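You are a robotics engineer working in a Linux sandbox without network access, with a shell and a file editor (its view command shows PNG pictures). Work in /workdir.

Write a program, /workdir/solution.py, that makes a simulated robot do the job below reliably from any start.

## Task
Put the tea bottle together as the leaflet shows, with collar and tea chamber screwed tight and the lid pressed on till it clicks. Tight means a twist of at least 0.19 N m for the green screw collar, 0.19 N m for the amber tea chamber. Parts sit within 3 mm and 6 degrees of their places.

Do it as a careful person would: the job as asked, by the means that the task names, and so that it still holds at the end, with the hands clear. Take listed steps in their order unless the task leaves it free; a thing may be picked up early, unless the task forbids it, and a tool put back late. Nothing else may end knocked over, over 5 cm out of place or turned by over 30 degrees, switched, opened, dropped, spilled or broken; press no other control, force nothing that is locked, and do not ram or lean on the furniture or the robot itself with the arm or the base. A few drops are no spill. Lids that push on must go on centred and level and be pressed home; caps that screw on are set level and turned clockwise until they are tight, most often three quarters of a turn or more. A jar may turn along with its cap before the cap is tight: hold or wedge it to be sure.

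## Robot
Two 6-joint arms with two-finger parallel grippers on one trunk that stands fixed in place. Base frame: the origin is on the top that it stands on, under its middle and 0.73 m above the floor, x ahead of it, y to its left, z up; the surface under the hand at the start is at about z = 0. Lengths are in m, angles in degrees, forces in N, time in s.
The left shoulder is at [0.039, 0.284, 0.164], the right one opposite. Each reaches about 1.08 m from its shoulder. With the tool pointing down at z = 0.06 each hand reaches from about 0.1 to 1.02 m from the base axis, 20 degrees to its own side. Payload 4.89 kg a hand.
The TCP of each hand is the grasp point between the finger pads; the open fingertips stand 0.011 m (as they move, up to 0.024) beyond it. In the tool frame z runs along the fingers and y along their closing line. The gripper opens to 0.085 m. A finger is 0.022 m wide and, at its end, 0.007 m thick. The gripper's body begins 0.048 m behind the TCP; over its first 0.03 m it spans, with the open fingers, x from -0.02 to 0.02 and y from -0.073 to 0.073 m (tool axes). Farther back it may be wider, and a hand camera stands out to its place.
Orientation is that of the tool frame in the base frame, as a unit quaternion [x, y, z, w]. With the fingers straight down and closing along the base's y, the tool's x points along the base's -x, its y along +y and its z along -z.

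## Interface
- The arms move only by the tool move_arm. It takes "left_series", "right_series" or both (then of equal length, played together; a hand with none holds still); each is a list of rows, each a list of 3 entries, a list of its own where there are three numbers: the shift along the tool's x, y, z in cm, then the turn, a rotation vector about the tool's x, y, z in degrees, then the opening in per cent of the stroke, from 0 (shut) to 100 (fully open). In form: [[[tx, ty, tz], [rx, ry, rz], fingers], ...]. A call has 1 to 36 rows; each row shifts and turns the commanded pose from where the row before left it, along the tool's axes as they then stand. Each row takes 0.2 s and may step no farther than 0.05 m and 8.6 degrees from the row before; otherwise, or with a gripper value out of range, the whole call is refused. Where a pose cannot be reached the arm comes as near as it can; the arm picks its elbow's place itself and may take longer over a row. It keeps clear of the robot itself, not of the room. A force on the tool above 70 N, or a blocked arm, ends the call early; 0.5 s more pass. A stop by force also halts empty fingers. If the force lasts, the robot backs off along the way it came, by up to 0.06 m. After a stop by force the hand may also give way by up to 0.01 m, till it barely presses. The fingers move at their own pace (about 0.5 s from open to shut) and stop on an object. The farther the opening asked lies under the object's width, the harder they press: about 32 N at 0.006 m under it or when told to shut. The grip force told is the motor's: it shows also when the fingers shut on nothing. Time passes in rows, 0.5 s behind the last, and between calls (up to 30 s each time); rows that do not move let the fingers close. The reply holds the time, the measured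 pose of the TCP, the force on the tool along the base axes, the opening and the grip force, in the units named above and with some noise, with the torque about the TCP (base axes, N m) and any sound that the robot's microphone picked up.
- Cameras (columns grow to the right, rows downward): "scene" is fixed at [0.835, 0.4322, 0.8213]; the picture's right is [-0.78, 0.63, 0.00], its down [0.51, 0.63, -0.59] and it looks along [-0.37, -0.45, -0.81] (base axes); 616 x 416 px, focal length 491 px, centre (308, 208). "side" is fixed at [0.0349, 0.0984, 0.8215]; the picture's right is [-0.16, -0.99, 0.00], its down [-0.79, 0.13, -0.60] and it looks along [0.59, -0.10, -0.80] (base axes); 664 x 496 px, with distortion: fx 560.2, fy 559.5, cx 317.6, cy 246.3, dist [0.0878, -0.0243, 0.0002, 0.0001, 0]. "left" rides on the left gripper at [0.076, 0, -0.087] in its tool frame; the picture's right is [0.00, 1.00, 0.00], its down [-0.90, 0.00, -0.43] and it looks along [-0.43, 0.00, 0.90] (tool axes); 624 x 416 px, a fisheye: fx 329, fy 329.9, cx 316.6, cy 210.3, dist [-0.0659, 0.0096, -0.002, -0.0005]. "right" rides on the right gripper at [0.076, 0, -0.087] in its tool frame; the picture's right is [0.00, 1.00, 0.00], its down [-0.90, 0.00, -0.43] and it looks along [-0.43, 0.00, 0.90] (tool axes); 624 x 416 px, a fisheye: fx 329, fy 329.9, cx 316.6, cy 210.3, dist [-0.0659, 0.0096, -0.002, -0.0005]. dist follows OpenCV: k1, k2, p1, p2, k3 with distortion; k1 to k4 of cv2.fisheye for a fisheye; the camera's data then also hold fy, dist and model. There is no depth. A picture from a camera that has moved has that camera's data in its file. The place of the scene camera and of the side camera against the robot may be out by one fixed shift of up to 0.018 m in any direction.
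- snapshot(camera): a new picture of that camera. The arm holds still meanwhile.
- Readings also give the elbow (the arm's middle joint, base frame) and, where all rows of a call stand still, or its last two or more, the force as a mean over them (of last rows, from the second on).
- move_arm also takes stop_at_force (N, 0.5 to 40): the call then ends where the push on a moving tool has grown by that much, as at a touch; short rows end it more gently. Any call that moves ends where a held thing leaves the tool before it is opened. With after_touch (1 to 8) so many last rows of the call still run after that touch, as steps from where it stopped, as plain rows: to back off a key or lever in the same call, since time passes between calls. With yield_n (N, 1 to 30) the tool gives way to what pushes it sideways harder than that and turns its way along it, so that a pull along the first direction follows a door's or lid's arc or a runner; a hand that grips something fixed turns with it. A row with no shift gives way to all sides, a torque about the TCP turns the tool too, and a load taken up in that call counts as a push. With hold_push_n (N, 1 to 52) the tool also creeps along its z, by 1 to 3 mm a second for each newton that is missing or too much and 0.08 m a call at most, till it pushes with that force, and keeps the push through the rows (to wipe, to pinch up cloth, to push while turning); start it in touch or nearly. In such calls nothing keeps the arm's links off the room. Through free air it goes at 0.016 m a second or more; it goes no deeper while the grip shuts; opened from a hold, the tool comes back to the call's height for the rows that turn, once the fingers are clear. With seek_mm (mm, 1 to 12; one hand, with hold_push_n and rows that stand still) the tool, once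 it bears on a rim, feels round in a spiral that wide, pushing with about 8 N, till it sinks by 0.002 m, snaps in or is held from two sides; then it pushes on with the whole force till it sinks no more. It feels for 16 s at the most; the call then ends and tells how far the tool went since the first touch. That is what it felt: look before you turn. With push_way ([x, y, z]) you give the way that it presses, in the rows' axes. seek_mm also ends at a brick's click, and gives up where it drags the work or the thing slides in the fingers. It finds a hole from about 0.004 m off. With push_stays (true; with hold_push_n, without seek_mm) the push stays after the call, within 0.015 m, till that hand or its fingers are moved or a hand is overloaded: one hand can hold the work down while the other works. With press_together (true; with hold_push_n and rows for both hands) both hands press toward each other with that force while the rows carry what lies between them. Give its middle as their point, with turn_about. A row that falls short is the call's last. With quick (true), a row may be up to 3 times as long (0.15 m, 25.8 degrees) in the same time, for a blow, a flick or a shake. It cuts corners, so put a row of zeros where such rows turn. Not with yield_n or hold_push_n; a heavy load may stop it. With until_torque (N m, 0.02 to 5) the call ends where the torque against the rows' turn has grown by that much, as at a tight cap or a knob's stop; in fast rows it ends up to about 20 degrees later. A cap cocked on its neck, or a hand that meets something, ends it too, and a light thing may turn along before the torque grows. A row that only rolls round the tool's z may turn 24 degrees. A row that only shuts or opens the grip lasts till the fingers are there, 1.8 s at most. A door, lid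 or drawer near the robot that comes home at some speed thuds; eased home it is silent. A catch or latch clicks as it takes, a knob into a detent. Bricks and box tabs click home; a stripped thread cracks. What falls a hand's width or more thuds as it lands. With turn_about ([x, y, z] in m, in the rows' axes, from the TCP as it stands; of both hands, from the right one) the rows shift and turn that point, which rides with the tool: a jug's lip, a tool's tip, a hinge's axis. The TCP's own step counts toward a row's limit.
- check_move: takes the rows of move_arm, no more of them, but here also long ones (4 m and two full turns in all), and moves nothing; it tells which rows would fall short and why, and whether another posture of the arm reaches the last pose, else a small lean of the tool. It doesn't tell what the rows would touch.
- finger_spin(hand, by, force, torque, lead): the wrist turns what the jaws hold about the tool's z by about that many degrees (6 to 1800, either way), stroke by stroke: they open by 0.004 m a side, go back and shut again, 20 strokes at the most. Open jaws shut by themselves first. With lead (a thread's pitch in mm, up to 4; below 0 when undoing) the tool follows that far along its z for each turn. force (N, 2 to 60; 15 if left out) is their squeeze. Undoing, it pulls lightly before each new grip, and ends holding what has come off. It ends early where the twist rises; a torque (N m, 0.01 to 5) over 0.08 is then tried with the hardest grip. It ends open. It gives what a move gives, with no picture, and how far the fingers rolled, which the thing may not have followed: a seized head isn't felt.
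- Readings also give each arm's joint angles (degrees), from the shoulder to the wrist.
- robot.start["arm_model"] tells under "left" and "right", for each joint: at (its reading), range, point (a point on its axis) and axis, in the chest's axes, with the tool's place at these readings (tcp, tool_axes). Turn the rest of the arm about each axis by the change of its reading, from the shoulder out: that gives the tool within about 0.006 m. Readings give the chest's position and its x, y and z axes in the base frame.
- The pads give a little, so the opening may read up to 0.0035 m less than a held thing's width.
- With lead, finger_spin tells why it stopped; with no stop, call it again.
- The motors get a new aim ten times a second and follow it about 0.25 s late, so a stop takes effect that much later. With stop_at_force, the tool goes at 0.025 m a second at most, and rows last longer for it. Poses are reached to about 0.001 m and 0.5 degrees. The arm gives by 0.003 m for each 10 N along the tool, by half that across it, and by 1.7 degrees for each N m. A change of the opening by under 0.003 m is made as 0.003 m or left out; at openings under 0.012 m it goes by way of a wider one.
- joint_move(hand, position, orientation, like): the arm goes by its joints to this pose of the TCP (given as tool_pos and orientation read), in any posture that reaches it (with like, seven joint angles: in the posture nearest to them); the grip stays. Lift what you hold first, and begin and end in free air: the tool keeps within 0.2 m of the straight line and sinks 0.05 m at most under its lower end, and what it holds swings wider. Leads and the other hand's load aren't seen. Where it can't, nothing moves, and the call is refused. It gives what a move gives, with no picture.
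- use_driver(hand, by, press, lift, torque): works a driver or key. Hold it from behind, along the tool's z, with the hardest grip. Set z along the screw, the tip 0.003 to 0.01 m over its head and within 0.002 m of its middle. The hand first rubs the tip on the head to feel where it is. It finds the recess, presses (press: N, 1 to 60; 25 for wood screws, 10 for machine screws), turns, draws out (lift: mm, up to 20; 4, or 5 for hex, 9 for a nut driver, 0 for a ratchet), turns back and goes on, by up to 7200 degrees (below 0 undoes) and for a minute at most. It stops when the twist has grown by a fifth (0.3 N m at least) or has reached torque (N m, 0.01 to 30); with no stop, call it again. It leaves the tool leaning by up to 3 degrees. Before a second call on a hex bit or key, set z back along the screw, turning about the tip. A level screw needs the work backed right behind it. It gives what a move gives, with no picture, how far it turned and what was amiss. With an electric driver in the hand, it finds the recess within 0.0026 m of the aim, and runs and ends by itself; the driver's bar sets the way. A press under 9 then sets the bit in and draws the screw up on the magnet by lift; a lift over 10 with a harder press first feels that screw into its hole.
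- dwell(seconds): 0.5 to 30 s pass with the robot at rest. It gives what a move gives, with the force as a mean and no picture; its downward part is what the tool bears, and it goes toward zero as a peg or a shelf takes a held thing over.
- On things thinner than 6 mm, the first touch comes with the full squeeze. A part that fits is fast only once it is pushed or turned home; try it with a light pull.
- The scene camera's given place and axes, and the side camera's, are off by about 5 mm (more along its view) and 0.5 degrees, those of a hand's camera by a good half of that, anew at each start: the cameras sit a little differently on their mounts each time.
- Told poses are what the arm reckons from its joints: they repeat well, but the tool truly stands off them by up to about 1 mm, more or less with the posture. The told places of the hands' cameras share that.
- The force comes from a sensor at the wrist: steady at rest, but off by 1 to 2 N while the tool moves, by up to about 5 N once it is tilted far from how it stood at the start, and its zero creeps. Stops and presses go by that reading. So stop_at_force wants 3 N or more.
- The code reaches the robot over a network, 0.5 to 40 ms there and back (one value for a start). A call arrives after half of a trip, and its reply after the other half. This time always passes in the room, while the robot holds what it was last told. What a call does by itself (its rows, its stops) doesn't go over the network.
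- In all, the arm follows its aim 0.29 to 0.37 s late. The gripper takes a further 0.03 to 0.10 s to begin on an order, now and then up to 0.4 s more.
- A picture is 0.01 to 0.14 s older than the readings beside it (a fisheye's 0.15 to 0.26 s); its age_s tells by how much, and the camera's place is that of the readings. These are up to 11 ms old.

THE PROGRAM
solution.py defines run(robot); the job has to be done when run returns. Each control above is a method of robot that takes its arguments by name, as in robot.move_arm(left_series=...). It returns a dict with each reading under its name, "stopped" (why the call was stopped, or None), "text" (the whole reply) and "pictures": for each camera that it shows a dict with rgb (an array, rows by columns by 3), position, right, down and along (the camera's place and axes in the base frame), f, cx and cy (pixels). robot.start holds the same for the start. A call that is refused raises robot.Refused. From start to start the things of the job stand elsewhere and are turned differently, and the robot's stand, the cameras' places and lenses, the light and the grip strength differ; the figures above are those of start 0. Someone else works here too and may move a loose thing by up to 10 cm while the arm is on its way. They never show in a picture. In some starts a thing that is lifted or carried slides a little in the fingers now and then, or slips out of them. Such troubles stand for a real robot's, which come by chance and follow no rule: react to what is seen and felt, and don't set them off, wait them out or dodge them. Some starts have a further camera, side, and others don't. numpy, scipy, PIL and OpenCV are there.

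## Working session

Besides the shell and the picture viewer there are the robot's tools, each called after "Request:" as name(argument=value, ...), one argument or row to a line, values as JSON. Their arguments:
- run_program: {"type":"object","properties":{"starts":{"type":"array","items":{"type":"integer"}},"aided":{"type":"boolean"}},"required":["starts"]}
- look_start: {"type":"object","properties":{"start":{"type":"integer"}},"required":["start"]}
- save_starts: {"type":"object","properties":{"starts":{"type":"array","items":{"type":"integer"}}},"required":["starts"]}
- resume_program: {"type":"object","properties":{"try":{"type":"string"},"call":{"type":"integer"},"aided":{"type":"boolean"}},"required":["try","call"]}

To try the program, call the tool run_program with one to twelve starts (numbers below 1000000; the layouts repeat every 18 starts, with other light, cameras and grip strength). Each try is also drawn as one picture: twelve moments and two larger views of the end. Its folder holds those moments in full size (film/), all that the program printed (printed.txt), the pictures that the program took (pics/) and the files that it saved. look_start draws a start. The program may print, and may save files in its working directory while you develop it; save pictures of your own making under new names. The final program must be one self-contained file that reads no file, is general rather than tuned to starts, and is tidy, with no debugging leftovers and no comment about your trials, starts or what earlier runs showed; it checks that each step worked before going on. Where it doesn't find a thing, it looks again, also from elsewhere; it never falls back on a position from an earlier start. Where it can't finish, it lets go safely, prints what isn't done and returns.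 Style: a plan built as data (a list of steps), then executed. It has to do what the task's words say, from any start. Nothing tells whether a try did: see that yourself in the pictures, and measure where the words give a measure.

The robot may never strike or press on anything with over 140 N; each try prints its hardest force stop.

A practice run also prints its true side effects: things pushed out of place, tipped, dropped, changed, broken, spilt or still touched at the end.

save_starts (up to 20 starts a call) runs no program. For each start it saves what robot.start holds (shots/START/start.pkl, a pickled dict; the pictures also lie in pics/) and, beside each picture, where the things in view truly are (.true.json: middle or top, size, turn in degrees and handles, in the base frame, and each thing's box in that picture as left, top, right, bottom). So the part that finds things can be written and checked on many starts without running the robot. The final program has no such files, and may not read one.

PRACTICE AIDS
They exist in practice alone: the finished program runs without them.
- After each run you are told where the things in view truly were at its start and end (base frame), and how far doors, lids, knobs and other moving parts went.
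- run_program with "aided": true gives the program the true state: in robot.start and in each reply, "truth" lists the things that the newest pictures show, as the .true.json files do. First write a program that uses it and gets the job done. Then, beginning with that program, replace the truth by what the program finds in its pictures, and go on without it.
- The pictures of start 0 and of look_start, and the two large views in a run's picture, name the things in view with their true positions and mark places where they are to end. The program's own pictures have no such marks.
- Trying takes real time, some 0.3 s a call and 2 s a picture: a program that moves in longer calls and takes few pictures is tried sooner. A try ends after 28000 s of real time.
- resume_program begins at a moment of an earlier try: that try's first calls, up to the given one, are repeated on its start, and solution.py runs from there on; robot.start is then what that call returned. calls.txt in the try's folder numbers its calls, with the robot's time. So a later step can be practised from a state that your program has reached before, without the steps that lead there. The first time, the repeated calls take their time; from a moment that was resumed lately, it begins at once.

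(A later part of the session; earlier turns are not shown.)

View /workdir/v/a.png

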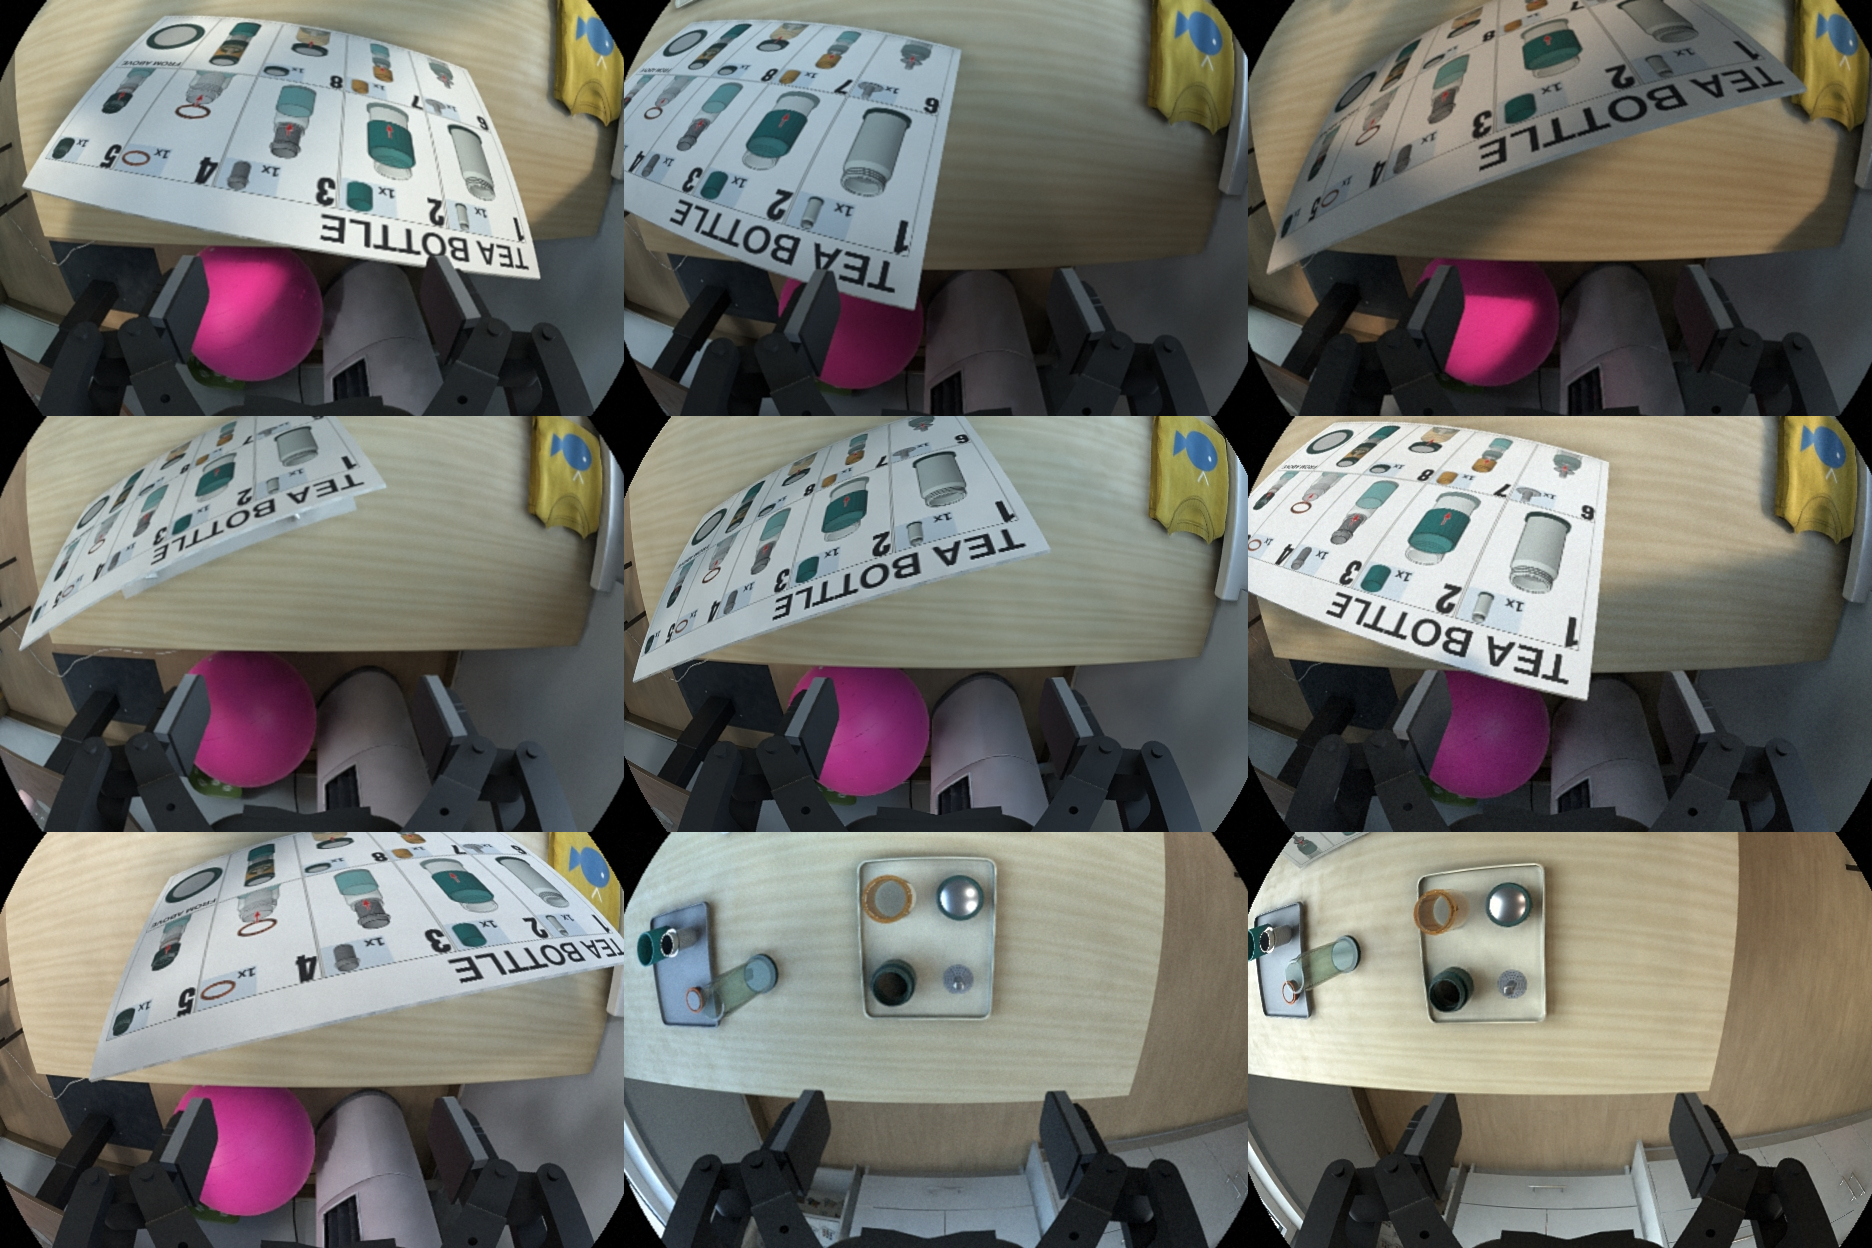

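View /workdir/v/b.png

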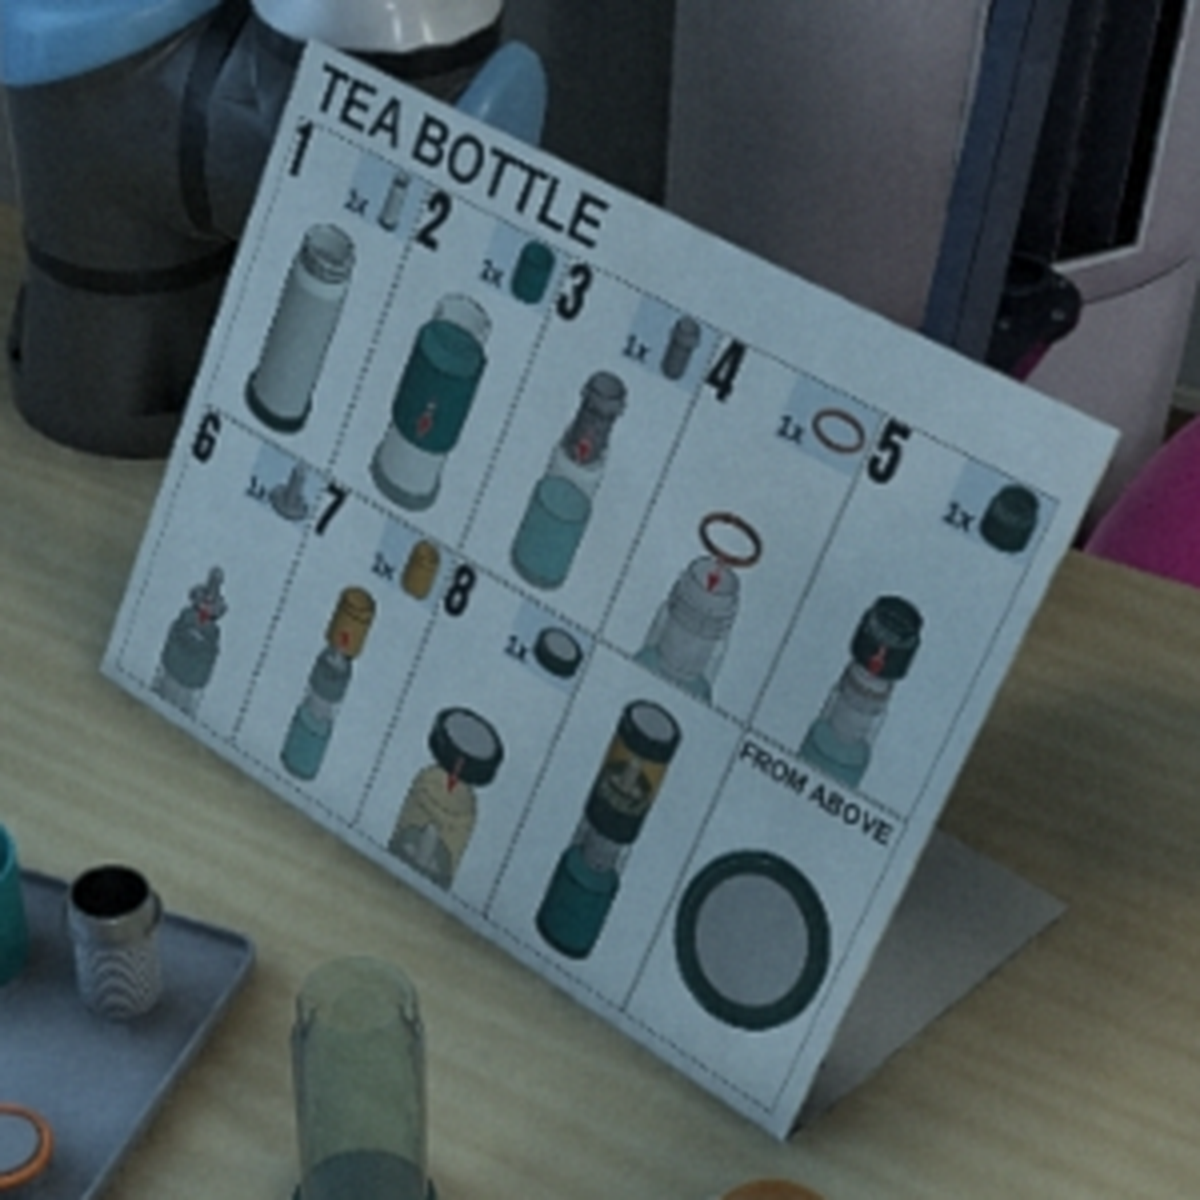

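```bash
cd /workdir; mkdir -p dev; cat > dev/lib0.py <<'E'
import numpy as np, cv2, pickle, time
from scipy.spatial.transform import Rotation as Rot
np.set_printoptions(precision=4, suppress=True, linewidth=200)
def down(yaw):
    """tool pointing down, camera standing out toward heading yaw (deg)"""
    a=np.radians(yaw); x=np.array([np.cos(a),np.sin(a),0]); z=np.array([0,0,-1.])
    return np.column_stack([x,np.cross(z,x),z])
def aim(z,x):
    z=np.array(z,float); z/=np.linalg.norm(z); x=np.array(x,float); x=x-z*(x@z); x/=np.linalg.norm(x)
    return np.column_stack([x,np.cross(z,x),z])
class Bot:
    def __init__(s,robot):
        s.r=robot; s.last=robot.start; s.grip={'left':100,'right':100}; s.shots=[]; s.truth={}
        s.note(robot.start)
    def note(s,rep):
        s.last=rep
        for t in rep.get('truth') or []: s.truth[t['name']]=t
        return rep
    def T(s,key):
        return np.array([t for n,t in s.truth.items() if key in n][0]['centre'])
    def pose(s,h):
        return np.array(s.last[h+'_tool_pos']), Rot.from_quat(s.last[h+'_orientation']).as_matrix()
    def rows(s,h,p=None,R=None,g=None,step=0.04,turn=8):
        p0,R0=s.pose(h); p=p0 if p is None else np.array(p,float); R=R0 if R is None else R
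        if g is not None: s.grip[h]=g
        rv=Rot.from_matrix(R0.T@R).as_rotvec()
        n=max(1,int(np.ceil(np.linalg.norm(p-p0)/step)),int(np.ceil(np.degrees(np.linalg.norm(rv))/turn)))
        out=[]
        for i in range(n):
            Ri=R0@Rot.from_rotvec(rv*i/n).as_matrix()
            out.append([(Ri.T@(p-p0)/n*100).tolist(),np.degrees(rv/n).tolist(),s.grip[h]])
        return out
    def go(s,h,p=None,R=None,g=None,step=0.04,turn=8,**k):
        rows=s.rows(h,p,R,g,step,turn)
        for i in range(0,len(rows),36):
            rep=s.note(s.r.move_arm(**{h+'_series':rows[i:i+36]},**k))
            if rep['stopped']: break
        s.say(h,'go' if p is None else 'go %s'%np.round(p,4))
        return rep
    def say(s,h,tag=''):
        r=s.last
        extra=[l for l in r['text'].split('\n') if not l.startswith(('left_','right_','clock','chest'))]
        R=s.pose(h)[1]
        print('t%.1f'%r['clock'],h,tag,'| p',r[h+'_tool_pos'],'z',np.round(R[:,2],3),'F',r[h+'_contact_force'],'T',r[h+'_torque'],'w',r[h+'_grip_width'],'gf',r[h+'_grasp_force'],r['stopped'] or '',' '.join(extra)[:600])
    def snap(s,c,tag=''):
        rep=s.note(s.r.snapshot(camera=c))
        pic=dict(rep['pictures'][c]); pic['tag']=tag; pic['cam']=c; pic['truth']=dict(s.truth)
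        if c in('left','right'): pic['tool']=s.pose(c); pic['width']=rep[c+'_grip_width']
        s.shots.append(pic); return pic
    def save(s):
        pickle.dump(s.shots,open('shots.pkl','wb'))
E
cat > dev/e1.py <<'E'
def run(robot):
    b=Bot(robot)
    print(list(b.truth))
    body=b.T('body')
    if body[0]<0.3:
        L=b.T('leaflet'); yaw=np.radians(b.truth['tea bottle leaflet']['yaw'])
        u=np.array([np.cos(yaw),np.sin(yaw),0]); n=np.array([-u[1],u[0],0])
        if n[0]<0: n=-n
        rep=b.go('left',b.pose('left')[0]+[0,0,0.05]); print(rep['text']); print(list(rep), list(rep['pictures']))
        R=aim([n[0]*0.45,n[1]*0.45,-0.9],-n)
        for k in (-0.13,0,0.13):
            b.go('left',L-n*0.10+u*k+[0,0,0.16],R); b.snap('left')
        for k in (0.13,0,-0.13):
            b.go('left',L-n*0.16+u*k+[0,0,0.07],R); b.snap('left')
    else:
        for h,names in (('right',['sleeve','basket','ring']),('left',['collar','disc','chamber','lid','body'])):
            for n in names:
                p=b.T(n); top=[t for k,t in b.truth.items() if n in k][0]['foot_top_z'][1]
                b.go(h,[p[0],p[1],0.18],down(180))
                b.go(h,[p[0],p[1],top+0.03],down(180)); b.snap(h,n)
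                b.go(h,[p[0],p[1],0.18],down(180))
            b.go(h,[0.5,0.25 if h=='left' else -0.25,0.3])
    b.save()
E
cat dev/lib0.py dev/e1.py > solution.py
```

```text
(no output)
```

Request:
run_program(
  starts=[0,3],
  aided=true,
)

```text
start 0: the program crashed; ended at 3 s after 3 calls; force stops 0; side effects: none; picture: runs/002_start0/film.png
truly, at the start (base frame, m): tea bottle body middle [0.488, -0.027, 0.063], turned 101.0 degrees; teal grip sleeve middle [0.481, -0.234, 0.034], turned 92.0 degrees; steel strainer basket middle [0.478, -0.158, 0.038], turned 92.0 degrees; orange seal ring middle [0.578, -0.154, 0.021], turned 92.0 degrees; steel sieve disc middle [0.548, 0.235, 0.022], turned 94.0 degrees; green screw collar middle [0.553, 0.159, 0.028], turned 94.0 degrees; amber tea chamber middle [0.453, 0.152, 0.037], turned 94.0 degrees; tea bottle lid middle [0.448, 0.228, 0.015], turned 94.0 degrees; grey tea bottle tray middle [0.529, -0.194, 0.012], turned 92.0 degrees; cream tea bottle tray middle [0.5, 0.194, 0.007], turned 94.0 degrees
truly, at the end (base frame, m): tea bottle body middle [0.488, -0.027, 0.063], turned 101.0 degrees; teal grip sleeve middle [0.481, -0.234, 0.034], turned 92.0 degrees; steel strainer basket middle [0.478, -0.158, 0.038], turned 92.0 degrees; orange seal ring middle [0.578, -0.154, 0.021], turned 92.0 degrees; steel sieve disc middle [0.548, 0.235, 0.022], turned 94.0 degrees; green screw collar middle [0.553, 0.159, 0.028], turned 94.0 degrees; amber tea chamber middle [0.453, 0.152, 0.037], turned 94.0 degrees; tea bottle lid middle [0.448, 0.228, 0.015], turned 94.0 degrees; grey tea bottle tray middle [0.529, -0.194, 0.012], turned 92.0 degrees; yellow t-shirt middle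 [0.317, -0.535, 0.011], its own corners (two of the hem, then the upper outer ends) [[0.207, -0.563, 0.013], [0.208, -0.487, 0.008], [0.287, -0.469, 0.009], [0.288, -0.598, 0.011]], the middle of its top edge [0.205, -0.54, 0.009], 28% lying open; cream tea bottle tray middle [0.5, 0.194, 0.007], turned 94.0 degrees; tea bottle leaflet middle [0.201, 0.077, 0.133], turned 92.0 degrees
['tea bottle body', 'teal grip sleeve', 'steel strainer basket', 'orange seal ring', 'steel sieve disc', 'green screw collar', 'amber tea chamber', 'tea bottle lid', 'grey tea bottle tray', 'cream tea bottle tray']
t1.7 right go [ 0.481 -0.234  0.18 ] | p [0.4812, -0.2341, 0.1802] z [ 0.  0. -1.] F [0.2, 0.2, 0.3] T [-0.02, 0.03, 0.02] w 0.0853 gf 0.2  right joints allow a turn about the tool's z of: [160.0, -180.0]
t3.0 right go [ 0.481 -0.234  0.092] | p [0.4807, -0.2335, 0.092] z [ 0.  0. -1.] F [0.0, 0.5, 0.8] T [-0.08, 0.0, 0.01] w 0.0853 gf 0.1  right joints allow a turn about the tool's z of: [160.0, -180.0]
Traceback (most recent call last):
  File "solution.py", line 71, in run
    b.go(h,[p[0],p[1],top+0.03],down(180)); b.snap(h,n)
                                            ~~~~~~^^^^^
  File "solution.py", line 48, in snap
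    if c in('left','right'): pic['tool']=s.pose(c); pic['width']=rep[c+'_grip_width']
                                         ~~~~~~^^^
  File "solution.py", line 22, in pose
    return np.array(s.last[h+'_tool_pos']), Rot.from_quat(s.last[h+'_orientation']).as_matrix()
                    ~~~~~~^^^^^^^^^^^^^^^
KeyError: 'right_tool_pos'

start 3: the program crashed; ended at 3 s after 3 calls; force stops 0; side effects: none; picture: runs/002_start3/film.png
truly, at the start (base frame, m): tea bottle body middle [0.186, 0.005, 0.063], turned -65.0 degrees; teal grip sleeve middle [0.264, 0.227, 0.034], turned -100.0 degrees; steel strainer basket middle [0.251, 0.152, 0.038], turned -100.0 degrees; orange seal ring middle [0.153, 0.169, 0.021], turned -100.0 degrees; steel sieve disc middle [0.124, -0.231, 0.022], turned -89.0 degrees; green screw collar middle [0.122, -0.155, 0.028], turned -89.0 degrees; amber tea chamber middle [0.222, -0.153, 0.037], turned -89.0 degrees; tea bottle lid middle [0.224, -0.229, 0.015], turned -89.0 degrees; tea bottle leaflet middle [0.526, 0.037, 0.133], turned -101.0 degrees
truly, at the end (base frame, m): tea bottle body middle [0.186, 0.005, 0.063], turned -65.0 degrees; teal grip sleeve middle [0.264, 0.227, 0.034], turned -100.0 degrees; steel strainer basket middle [0.251, 0.152, 0.038], turned -100.0 degrees; orange seal ring middle [0.153, 0.169, 0.021], turned -100.0 degrees; steel sieve disc middle [0.124, -0.231, 0.022], turned -89.0 degrees; green screw collar middle [0.122, -0.155, 0.028], turned -89.0 degrees; amber tea chamber middle [0.222, -0.153, 0.037], turned -89.0 degrees; tea bottle lid middle [0.224, -0.229, 0.015], turned -89.0 degrees; tea bottle leaflet middle [0.526, 0.037, 0.133], turned -101.0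 degrees; grey tea bottle tray middle [0.208, 0.198, 0.012], turned -100.0 degrees
reen screw collar', 'amber tea chamber', 'tea bottle lid', 'tea bottle leaflet']
t1.1 left go [0.5585 0.0554 0.3888] | p [0.5582, 0.0551, 0.3889] z [ 0.  0. -1.] F [0.0, -0.4, -0.7] T [0.06, 0.01, -0.02] w 0.0851 gf 0.0  left joints allow a turn about the tool's z of: [190.0, -150.0]
clock: 1.1
left_tool_pos: [0.5582, 0.0551, 0.3889]
left_orientation: [0.0, 1.0, 0.0, 0.0]
left_contact_force: [0.0, -0.4, -0.7]
left_torque: [0.06, 0.01, -0.02]
left_grip_width: 0.0851
left_grasp_force: 0.0
left_joint angles: [23.7, 15.7, 0.0, 65.9, 81.6, 90.0, 23.7]
left_elbow: [0.1621, 0.3681, 0.5728]
right_tool_pos: [0.5193, -0.3812, 0.3558]
right_orientation: [0.0, 1.0, -0.002, 0.0]
right_contact_force: [0.0, 0.0, 0.2]
right_torque: [0.0, -0.01, 0.0]
right_grip_width: 0.0851
right_grasp_force: 0.2
right_joint angles: [-12.0, -6.9, 0.0, 95.1, 88.3, 90.1, -12.0]
right_elbow: [0.0119, -0.4029, 0.586]
left joints allow a turn about the tool's z of: [190.0, -150.0]
chest position: [-0.0001, -0.0, 0.1641]
chest axes: [[1.0, 0.0, 0.0], [0.0, 1.0, 0.0], [0.0, 0.0, 1.0]]
['stopped', 'text', 'clock', 'left_tool_pos', 'left_orientation', 'left_contact_force', 'left_torque', 'left_grip_width', 'left_grasp_force', 'left_joint angles', 'left_elbow', 'right_tool_pos', 'right_orientation', 'right_contact_force', 'right_torque', 'right_grip_width', 'right_grasp_force', 'right_joint angles', 'right_elbow', "left joints allow a turn about the tool's z of", 'chest position', 'chest axes', 'truth', 'pictures'] []
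t2.8 left go [0.4526 0.1837 0.293 ] | p [0.4524, 0.1841, 0.2932] z [ 0.443 -0.088 -0.892] F [1.0, -0.8, -0.4] T [0.13, 0.07, 0.04] w 0.0851 gf 0.1  left joints allow a turn about the tool's z of: [170.0, -170.0]
Traceback (most recent call last):
  File "solution.py", line 63, in run
    b.go('left',L-n*0.10+u*k+[0,0,0.16],R); b.snap('left')
                                            ~~~~~~^^^^^^^^
  File "solution.py", line 48, in snap
    if c in('left','right'): pic['tool']=s.pose(c); pic['width']=rep[c+'_grip_width']
                                         ~~~~~~^^^
  File "solution.py", line 22, in pose
    return np.array(s.last[h+'_tool_pos']), Rot.from_quat(s.last[h+'_orientation']).as_matrix()
                    ~~~~~~^^^^^^^^^^^^^^^
KeyError: 'left_tool_pos'
```

```bash
cd /workdir; sed -i "s/        s.last=rep$/        if 'left_tool_pos' in rep: s.last=rep/; s/pic\['width'\]=rep\[c/pic['width']=s.last[c/; s/if not l.startswith(('left_','right_','clock','chest'))/if not l.startswith(('left_','right_','clock','chest','left joints','right joints'))/" dev/lib0.py; cat dev/lib0.py dev/e1.py > solution.py
```

```text
(no output)
```

Request:
run_program(
  starts=[0,3],
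  aided=true,
)

```text
start 0: the program ran to its end; ended at 36 s after 34 calls; force stops 0; side effects: none; picture: runs/003_start0/film.png
truly, at the start (base frame, m): tea bottle body middle [0.488, -0.027, 0.063], turned 101.0 degrees; teal grip sleeve middle [0.481, -0.234, 0.034], turned 92.0 degrees; steel strainer basket middle [0.478, -0.158, 0.038], turned 92.0 degrees; orange seal ring middle [0.578, -0.154, 0.021], turned 92.0 degrees; steel sieve disc middle [0.548, 0.235, 0.022], turned 94.0 degrees; green screw collar middle [0.553, 0.159, 0.028], turned 94.0 degrees; amber tea chamber middle [0.453, 0.152, 0.037], turned 94.0 degrees; tea bottle lid middle [0.448, 0.228, 0.015], turned 94.0 degrees; grey tea bottle tray middle [0.529, -0.194, 0.012], turned 92.0 degrees; cream tea bottle tray middle [0.5, 0.194, 0.007], turned 94.0 degrees
truly, at the end (base frame, m): tea bottle body middle [0.488, -0.027, 0.063], turned 101.0 degrees; teal grip sleeve middle [0.481, -0.234, 0.034], turned 92.0 degrees; steel strainer basket middle [0.478, -0.158, 0.038], turned 92.0 degrees; orange seal ring middle [0.578, -0.154, 0.021], turned 92.0 degrees; steel sieve disc middle [0.548, 0.235, 0.022], turned 94.0 degrees; green screw collar middle [0.553, 0.159, 0.028], turned 94.0 degrees; amber tea chamber middle [0.453, 0.148, 0.037], turned 95.0 degrees; tea bottle lid middle [0.448, 0.228, 0.015], turned 94.0 degrees; cream tea bottle tray middle [0.5, 0.194, 0.007], turned 94.0 degrees; grey tea bottle tray middle [0.529, -0.194, 0.012], turned 92.0 degrees; tea bottle leaflet middle [0.201, 0.077, 0.133], turned 92.0 degrees; yellow t-shirt middle [0.317, -0.535, 0.011], its own corners (two of the hem, then the upper outer ends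) [[0.207, -0.563, 0.013], [0.208, -0.487, 0.008], [0.287, -0.469, 0.009], [0.288, -0.598, 0.011]], the middle of its top edge [0.205, -0.54, 0.009], 28% lying open
ight go [ 0.5  -0.25  0.3 ] | p [0.4997, -0.2493, 0.2995] z [ 0.002  0.002 -1.   ] F [-0.3, 0.0, 0.1] T [0.01, -0.03, -0.01] w 0.0853 gf 0.0  
t15.4 left go [0.553 0.159 0.18 ] | p [0.5533, 0.1596, 0.1799] z [-0.002  0.    -1.   ] F [0.0, 0.4, 0.4] T [-0.08, -0.01, 0.01] w 0.0853 gf 0.0  
t16.7 left go [0.553 0.159 0.079] | p [0.5535, 0.1585, 0.0798] z [-0.002  0.    -1.   ] F [0.1, 0.4, 0.2] T [-0.06, 0.02, 0.01] w 0.0853 gf 0.0  
t18.0 left go [0.553 0.159 0.18 ] | p [0.5526, 0.1596, 0.1795] z [ 0.004 -0.002 -1.   ] F [0.3, 0.3, -0.7] T [-0.06, 0.04, -0.01] w 0.0853 gf 0.0  
t19.1 left go [0.548 0.235 0.18 ] | p [0.547, 0.2346, 0.1801] z [ 0.004  0.    -1.   ] F [-0.1, -0.3, -0.2] T [0.04, -0.02, 0.0] w 0.0853 gf 0.0  
t20.4 left go [0.548 0.235 0.068] | p [0.5478, 0.2356, 0.0674] z [-0.004  0.006 -1.   ] F [-0.1, -0.2, 0.4] T [0.0, -0.01, 0.02] w 0.0853 gf 0.1  
t21.9 left go [0.548 0.235 0.18 ] | p [0.5483, 0.2352, 0.1809] z [ 0.002 -0.002 -1.   ] F [0.4, -0.3, -0.3] T [0.03, 0.06, -0.01] w 0.0853 gf 0.1  
t23.4 left go [0.453 0.152 0.18 ] | p [0.4528, 0.1522, 0.1796] z [ 0.004  0.    -1.   ] F [0.0, -0.1, -0.3] T [0.01, 0.02, 0.0] w 0.0853 gf 0.1  
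t24.6 left go [0.453 0.152 0.097] | p [0.4533, 0.152, 0.0964] z [-0.006  0.    -1.   ] F [-0.1, 0.3, 0.4] T [-0.06, -0.02, 0.01] w 0.0853 gf 0.1  
t25.9 left go [0.453 0.152 0.18 ] | p [0.4523, 0.152, 0.1806] z [ 0.    -0.002 -1.   ] F [-0.5, 0.3, -0.3] T [-0.05, -0.08, 0.0] w 0.0853 gf 0.1  
t27.0 left go [0.448 0.228 0.18 ] | p [0.4483, 0.2274, 0.1806] z [ 0.002 -0.006 -1.   ] F [0.0, 0.0, 0.2] T [0.0, 0.0, 0.02] w 0.0853 gf 0.1  
t28.5 left go [0.448 0.228 0.053] | p [0.4479, 0.2299, 0.053] z [-0.004  0.006 -1.   ] F [0.0, -0.1, 0.0] T [0.0, -0.01, 0.02] w 0.0853 gf 0.1  
t30.0 left go [0.448 0.228 0.18 ] | p [0.4476, 0.2276, 0.18] z [ 0.002  0.006 -1.   ] F [-0.2, -0.1, -0.8] T [-0.02, -0.03, -0.01] w 0.0853 gf 0.1  
t32.1 left go [ 0.488 -0.027  0.18 ] | p [0.4878, -0.0279, 0.1808] z [ 0.002  0.    -1.   ] F [0.2, 0.0, -0.2] T [-0.04, 0.01, 0.0] w 0.0853 gf 0.1  
t33.0 left go [ 0.488 -0.027  0.155] | p [0.4889, -0.0267, 0.1555] z [ 0.002 -0.002 -1.   ] F [0.2, 0.2, 0.6] T [-0.03, 0.01, 0.01] w 0.0853 gf 0.0  
t33.9 left go [ 0.488 -0.027  0.18 ] | p [0.4873, -0.027, 0.1799] z [ 0.002 -0.002 -1.   ] F [-0.2, 0.1, -0.5] T [-0.05, -0.04, 0.0] w 0.0853 gf 0.1  
t36.2 left go [0.5  0.25 0.3 ] | p [0.5001, 0.2505, 0.2997] z [-0.002 -0.006 -1.   ] F [-0.3, -0.1, -0.1] T [0.01, -0.06, 0.01] w 0.0853 gf 0.1

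start 3: the program ran to its end; ended at 10 s after 13 calls; force stops 0; side effects: none; picture: runs/003_start3/film.png
truly, at the start (base frame, m): tea bottle body middle [0.186, 0.005, 0.063], turned -65.0 degrees; teal grip sleeve middle [0.264, 0.227, 0.034], turned -100.0 degrees; steel strainer basket middle [0.251, 0.152, 0.038], turned -100.0 degrees; orange seal ring middle [0.153, 0.169, 0.021], turned -100.0 degrees; steel sieve disc middle [0.124, -0.231, 0.022], turned -89.0 degrees; green screw collar middle [0.122, -0.155, 0.028], turned -89.0 degrees; amber tea chamber middle [0.222, -0.153, 0.037], turned -89.0 degrees; tea bottle lid middle [0.224, -0.229, 0.015], turned -89.0 degrees; tea bottle leaflet middle [0.526, 0.037, 0.133], turned -101.0 degrees
truly, at the end (base frame, m): tea bottle body middle [0.186, 0.005, 0.063], turned -65.0 degrees; teal grip sleeve middle [0.264, 0.227, 0.034], turned -100.0 degrees; steel strainer basket middle [0.251, 0.152, 0.038], turned -100.0 degrees; orange seal ring middle [0.153, 0.169, 0.021], turned -100.0 degrees; steel sieve disc middle [0.124, -0.231, 0.022], turned -89.0 degrees; green screw collar middle [0.122, -0.155, 0.028], turned -89.0 degrees; amber tea chamber middle [0.222, -0.153, 0.037], turned -89.0 degrees; tea bottle lid middle [0.224, -0.229, 0.015], turned -89.0 degrees; tea bottle leaflet middle [0.526, 0.037, 0.133], turned -101.0 degrees; grey tea bottle tray middle [0.208, 0.198, 0.012], turned -100.0 degrees; yellow t-shirt middle [0.383, 0.535, 0.011], its own corners (two of the hem, then the upper outer ends) [[0.493, 0.563, 0.013], [0.492, 0.487, 0.008], [0.413, 0.469, 0.009], [0.413, 0.598, 0.011]], the middle of its top edge [0.495, 0.54, 0.009],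 28% lying open
['tea bottle body', 'teal grip sleeve', 'steel strainer basket', 'orange seal ring', 'steel sieve disc', 'green screw collar', 'amber tea chamber', 'tea bottle lid', 'tea bottle leaflet']
t1.1 left go [0.5585 0.0554 0.3888] | p [0.5583, 0.0551, 0.3891] z [ 0.  0. -1.] F [0.2, -0.4, -0.8] T [0.06, 0.03, -0.03] w 0.0851 gf 0.0  
clock: 1.1
left_tool_pos: [0.5583, 0.0551, 0.3891]
left_orientation: [0.0, 1.0, 0.0, 0.0]
left_contact_force: [0.2, -0.4, -0.8]
left_torque: [0.06, 0.03, -0.03]
left_grip_width: 0.0851
left_grasp_force: 0.0
left_joint angles: [23.7, 15.7, 0.0, 65.8, 81.6, 90.0, 23.7]
left_elbow: [0.1621, 0.3671, 0.5728]
right_tool_pos: [0.5193, -0.3812, 0.3558]
right_orientation: [0.0, 1.0, -0.002, 0.0]
right_contact_force: [0.1, 0.1, 0.3]
right_torque: [-0.02, 0.02, 0.0]
right_grip_width: 0.0851
right_grasp_force: 0.2
right_joint angles: [-12.0, -6.9, 0.0, 95.1, 88.3, 90.1, -12.0]
right_elbow: [0.0119, -0.4029, 0.586]
left joints allow a turn about the tool's z of: [190.0, -150.0]
chest position: [-0.0001, -0.0, 0.1641]
chest axes: [[1.0, 0.0, 0.0], [0.0, 1.0, 0.0], [0.0, 0.0, 1.0]]
['stopped', 'text', 'clock', 'left_tool_pos', 'left_orientation', 'left_contact_force', 'left_torque', 'left_grip_width', 'left_grasp_force', 'left_joint angles', 'left_elbow', 'right_tool_pos', 'right_orientation', 'right_contact_force', 'right_torque', 'right_grip_width', 'right_grasp_force', 'right_joint angles', 'right_elbow', "left joints allow a turn about the tool's z of", 'chest position', 'chest axes', 'truth', 'pictures'] []
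t2.8 left go [0.4526 0.1837 0.293 ] | p [0.4523, 0.1842, 0.2925] z [ 0.441 -0.086 -0.893] F [0.8, -0.7, -0.6] T [0.12, 0.04, 0.05] w 0.0851 gf 0.1  
t4.3 left go [0.4278 0.0561 0.293 ] | p [0.4287, 0.0553, 0.2933] z [ 0.436 -0.083 -0.896] F [0.5, -0.2, -0.8] T [0.04, 0.01, 0.0] w 0.0851 gf 0.0  
t5.8 left go [ 0.403  -0.0715  0.293 ] | p [0.403, -0.0713, 0.293] z [ 0.436 -0.083 -0.896] F [1.0, -0.1, -0.8] T [0.02, 0.07, -0.01] w 0.0851 gf 0.1  
t7.1 left go [ 0.3441 -0.0601  0.203 ] | p [0.3446, -0.0599, 0.2037] z [ 0.445 -0.087 -0.891] F [0.7, -1.0, -0.5] T [0.14, 0.04, 0.05] w 0.0851 gf 0.0  
t8.6 left go [0.3689 0.0675 0.203 ] | p [0.369, 0.0672, 0.2024] z [ 0.437 -0.09  -0.895] F [0.7, -1.0, -0.9] T [0.13, 0.01, 0.05] w 0.0851 gf 0.1  
t10.2 left go [0.3937 0.1951 0.203 ] | p [0.3943, 0.1948, 0.2032] z [ 0.438 -0.085 -0.895] F [0.3, -0.7, -0.7] T [0.09, -0.04, 0.03] w 0.0851 gf 0.0
```

```bash
cd /workdir; ls runs/003_start0 runs/003_start0/pics; cat runs/003_start0/calls.txt | head -8; cat > dev/sheet.py <<'E'
from PIL import Image
import sys,numpy as np
def sheet(ims,out,cols,scale=1,crop=None,rot=0):
    ims=[Image.open(f).convert('RGB') if isinstance(f,str) else (Image.fromarray(f) if isinstance(f,np.ndarray) else f) for f in ims]
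    if crop: ims=[i.crop(crop) for i in ims]
    if rot: ims=[i.rotate(rot,expand=True) for i in ims]
    ims=[i.resize((int(i.width*scale),int(i.height*scale)),Image.LANCZOS) for i in ims]
    w=max(i.width for i in ims);h=max(i.height for i in ims)
    S=Image.new('RGB',(w*cols,h*((len(ims)+cols-1)//cols)))
    for k,i in enumerate(ims): S.paste(i,((k%cols)*w,(k//cols)*h))
    S.save(out)
E
cd dev; python3 -c "
from sheet import *; import pickle
S=pickle.load(open('../runs/003_start3/shots.pkl','rb'))
sheet([s['rgb'] for s in S],'../v/a.png',3,1,rot=180)
S=pickle.load(open('../runs/003_start0/shots.pkl','rb'))
sheet([s['rgb'] for s in S],'../v/b.png',4,2,crop=(206,100,426,330))
"
```

```text
runs/003_start0:
calls.txt
film
film.png
pics
printed.txt
shots.pkl
solution.py

runs/003_start0/pics:
000_left.json
000_left.png
000_right.json
000_right.png
000_scene.json
000_scene.png
000_side.json
000_side.png
003_right.json
003_right.png
008_right.json
008_right.png
012_right.json
012_right.png
018_left.json
018_left.png
023_left.json
023_left.png
028_left.json
028_left.png
033_left.json
033_left.png
037_left.json
037_left.png
1 1.7 s move_arm
2 3.0 s move_arm
3 3.0 s snapshot
4 4.3 s move_arm
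5 5.4 s move_arm
6 6.5 s move_arm
7 6.5 s snapshot
8 7.6 s move_arm
```

View /workdir/v/a.png

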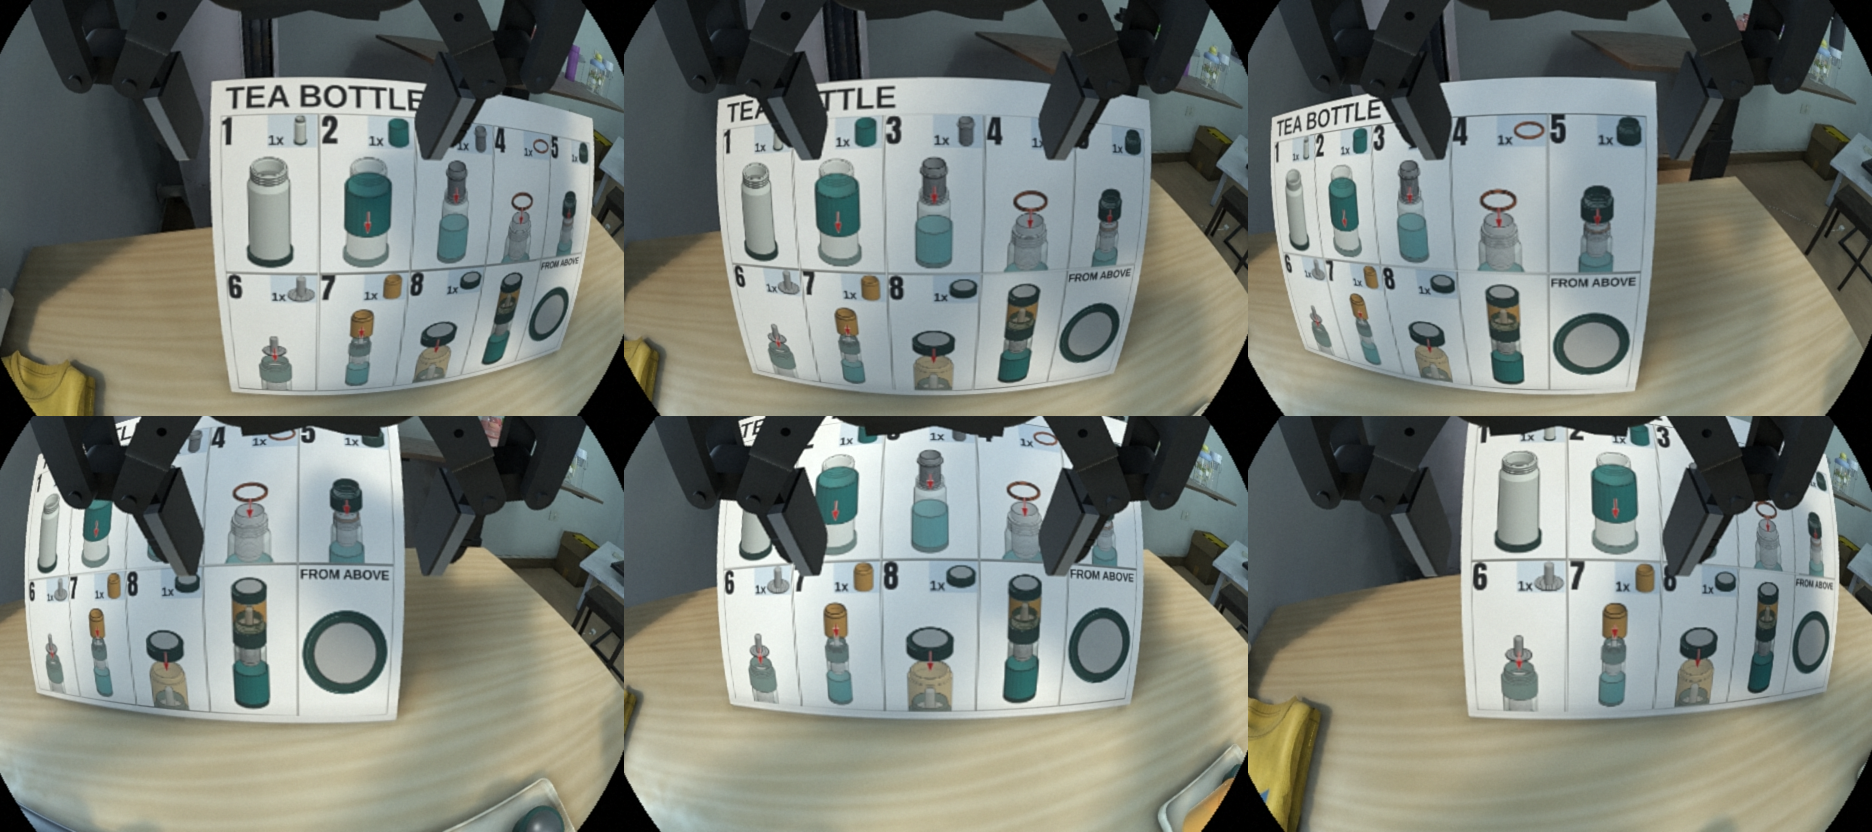

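View /workdir/v/b.png

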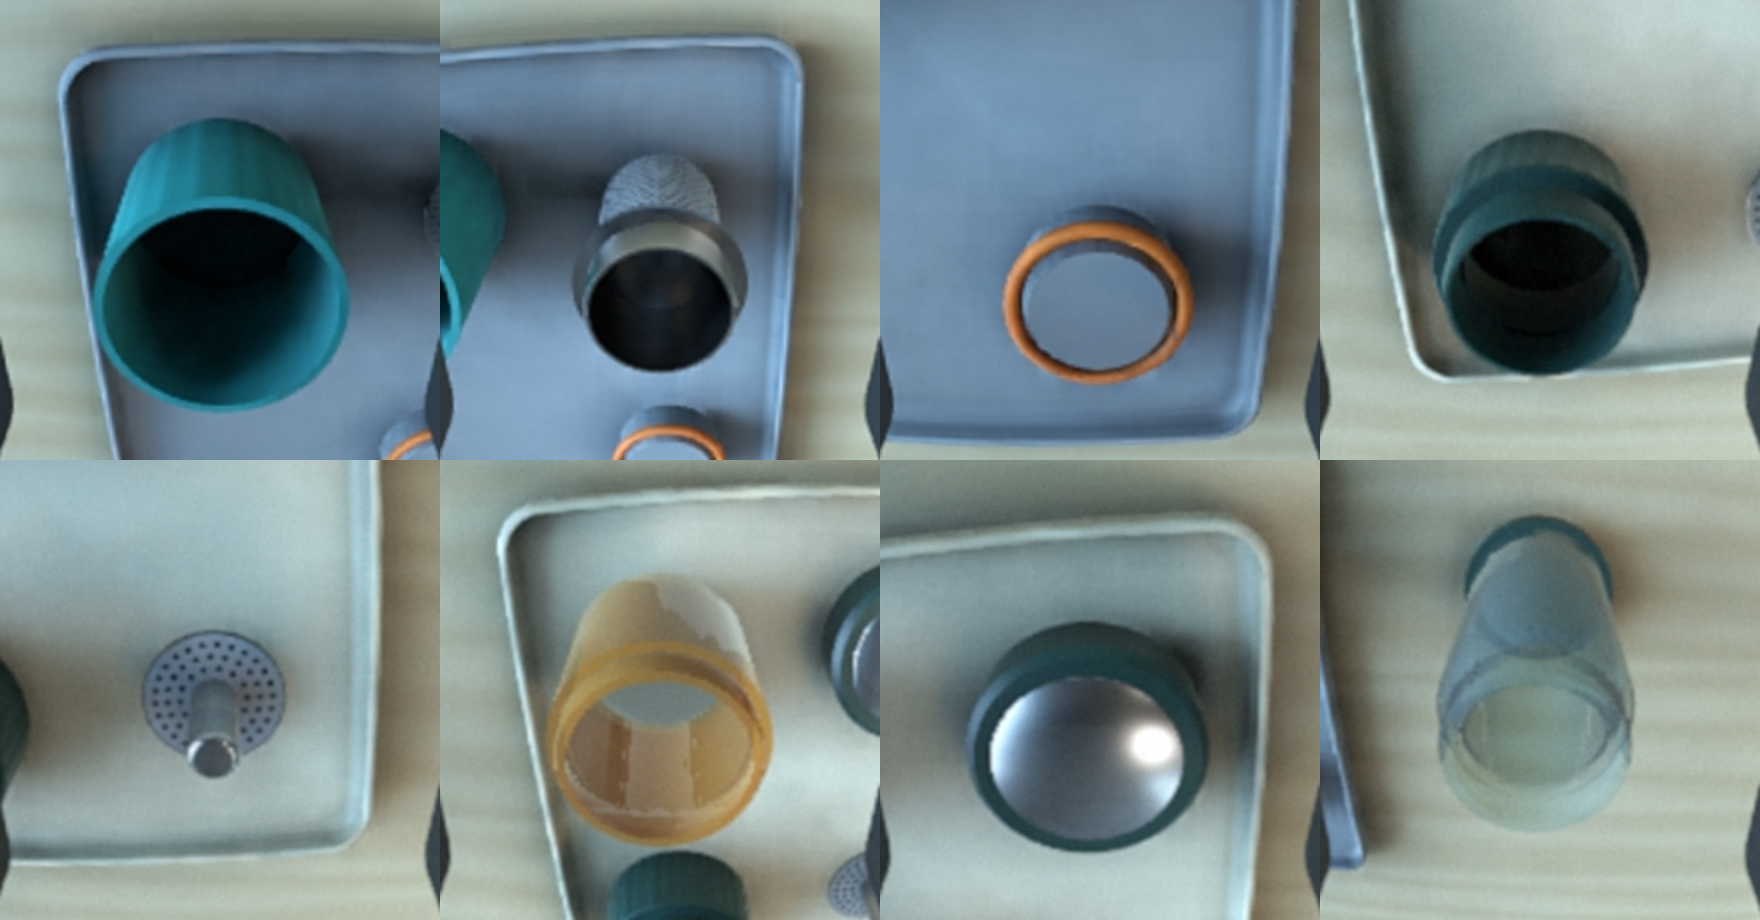

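```bash
cd /workdir; cat >> dev/lib0.py <<'E'
    def still(s,h,g,n=4,**k):
        s.grip[h]=g
        rep=s.note(s.r.move_arm(**{h+'_series':[[[0,0,0],[0,0,0],g]]*n},**k)); s.say(h,'grip %s %s'%(g,k or '')); return rep
    def tr(s,*keys):
        for n,t in s.truth.items():
            if any(k in n for k in keys): print('   TRUTH',n,t['centre'],'yaw',t['yaw'],'tilt',t['tilt'],t['foot_top_z'],{k:v for k,v in t.items() if k not in('name','centre','size','yaw','tilt','foot_top_z','box')} or '')
    def watch(s,h,target,heading,dist=0.24,tilt=55):
        a=np.radians(heading); t=np.radians(tilt); d=np.array([np.cos(a),np.sin(a),0])
        R=aim(d*np.sin(t)+[0,0,-np.cos(t)],-d)
        look=R@np.array([-0.43,0,0.9]); cam=np.array(target)-look*dist
        p=cam-R@np.array([0.076,0,-0.087])
        s.go(h,[p[0],p[1],max(p[2],0.25)],R); s.go(h,p,R)
def ext(w): return 0.011+np.sqrt(0.0571**2-(w/2-0.005)**2)-0.0431
def pc(w): return float(np.clip(w/0.085*100,0,100))
E
cat > dev/e2.py <<'E'
def run(robot):
    b=Bot(robot)
    G,C='right','left'
    body=b.T('body')
    b.watch(C,[body[0],body[1],0.11],-70)
    b.snap(C)
    R=down(90)
    # sleeve
    p=b.T('sleeve')
    b.go(G,[p[0],p[1],0.2],R)
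    b.go(G,[p[0],p[1],0.062-0.016+ext(0.056)],R,g=pc(0.072))
    b.still(G,pc(0.053)); b.snap(G,'held sleeve')
    b.go(G,[p[0],p[1],0.22],R); b.snap(G,'held sleeve')
    R=down(180)
    b.go(G,[body[0],body[1],0.20],R); b.snap(C); b.snap(G); b.tr('sleeve','body')
    b.go(G,[body[0],body[1],0.19],R)
    b.go(G,[body[0],body[1],0.14],R,stop_at_force=6,step=0.005); b.snap(C); b.tr('sleeve','body')
    b.go(G,[body[0],body[1],0.081],R,stop_at_force=8,step=0.005); b.snap(C); b.tr('sleeve','body')
    b.still(G,pc(0.07)); b.snap(C); b.tr('sleeve','body')
    b.go(G,[body[0],body[1],0.22],R); b.snap(C); b.snap(G); b.tr('sleeve','body')
    # basket
    R=down(90)
    p=b.T('basket')
    b.go(G,[p[0],p[1],0.2],R)
    b.go(G,[p[0],p[1],0.070-0.007+ext(0.033)],R,g=pc(0.05))
    b.still(G,pc(0.028)); b.snap(G,'held basket')
    b.go(G,[p[0],p[1],0.23],R); b.snap(G,'held basket')
    R=down(180); body=b.T('body')
    b.go(G,[body[0],body[1],0.22],R); b.snap(C); b.snap(G); b.tr('basket','body')
    b.go(G,[body[0],body[1],0.14],R,stop_at_force=5,step=0.005); b.snap(C); b.tr('basket','body')
    b.still(G,pc(0.05)); b.snap(C); b.tr('basket','body')
    b.go(G,[body[0],body[1],0.2],R); b.snap(C); b.snap(G); b.tr('basket','body')
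    b.save()
E
cat dev/lib0.py dev/e2.py > solution.py
```

```text
(no output)
```

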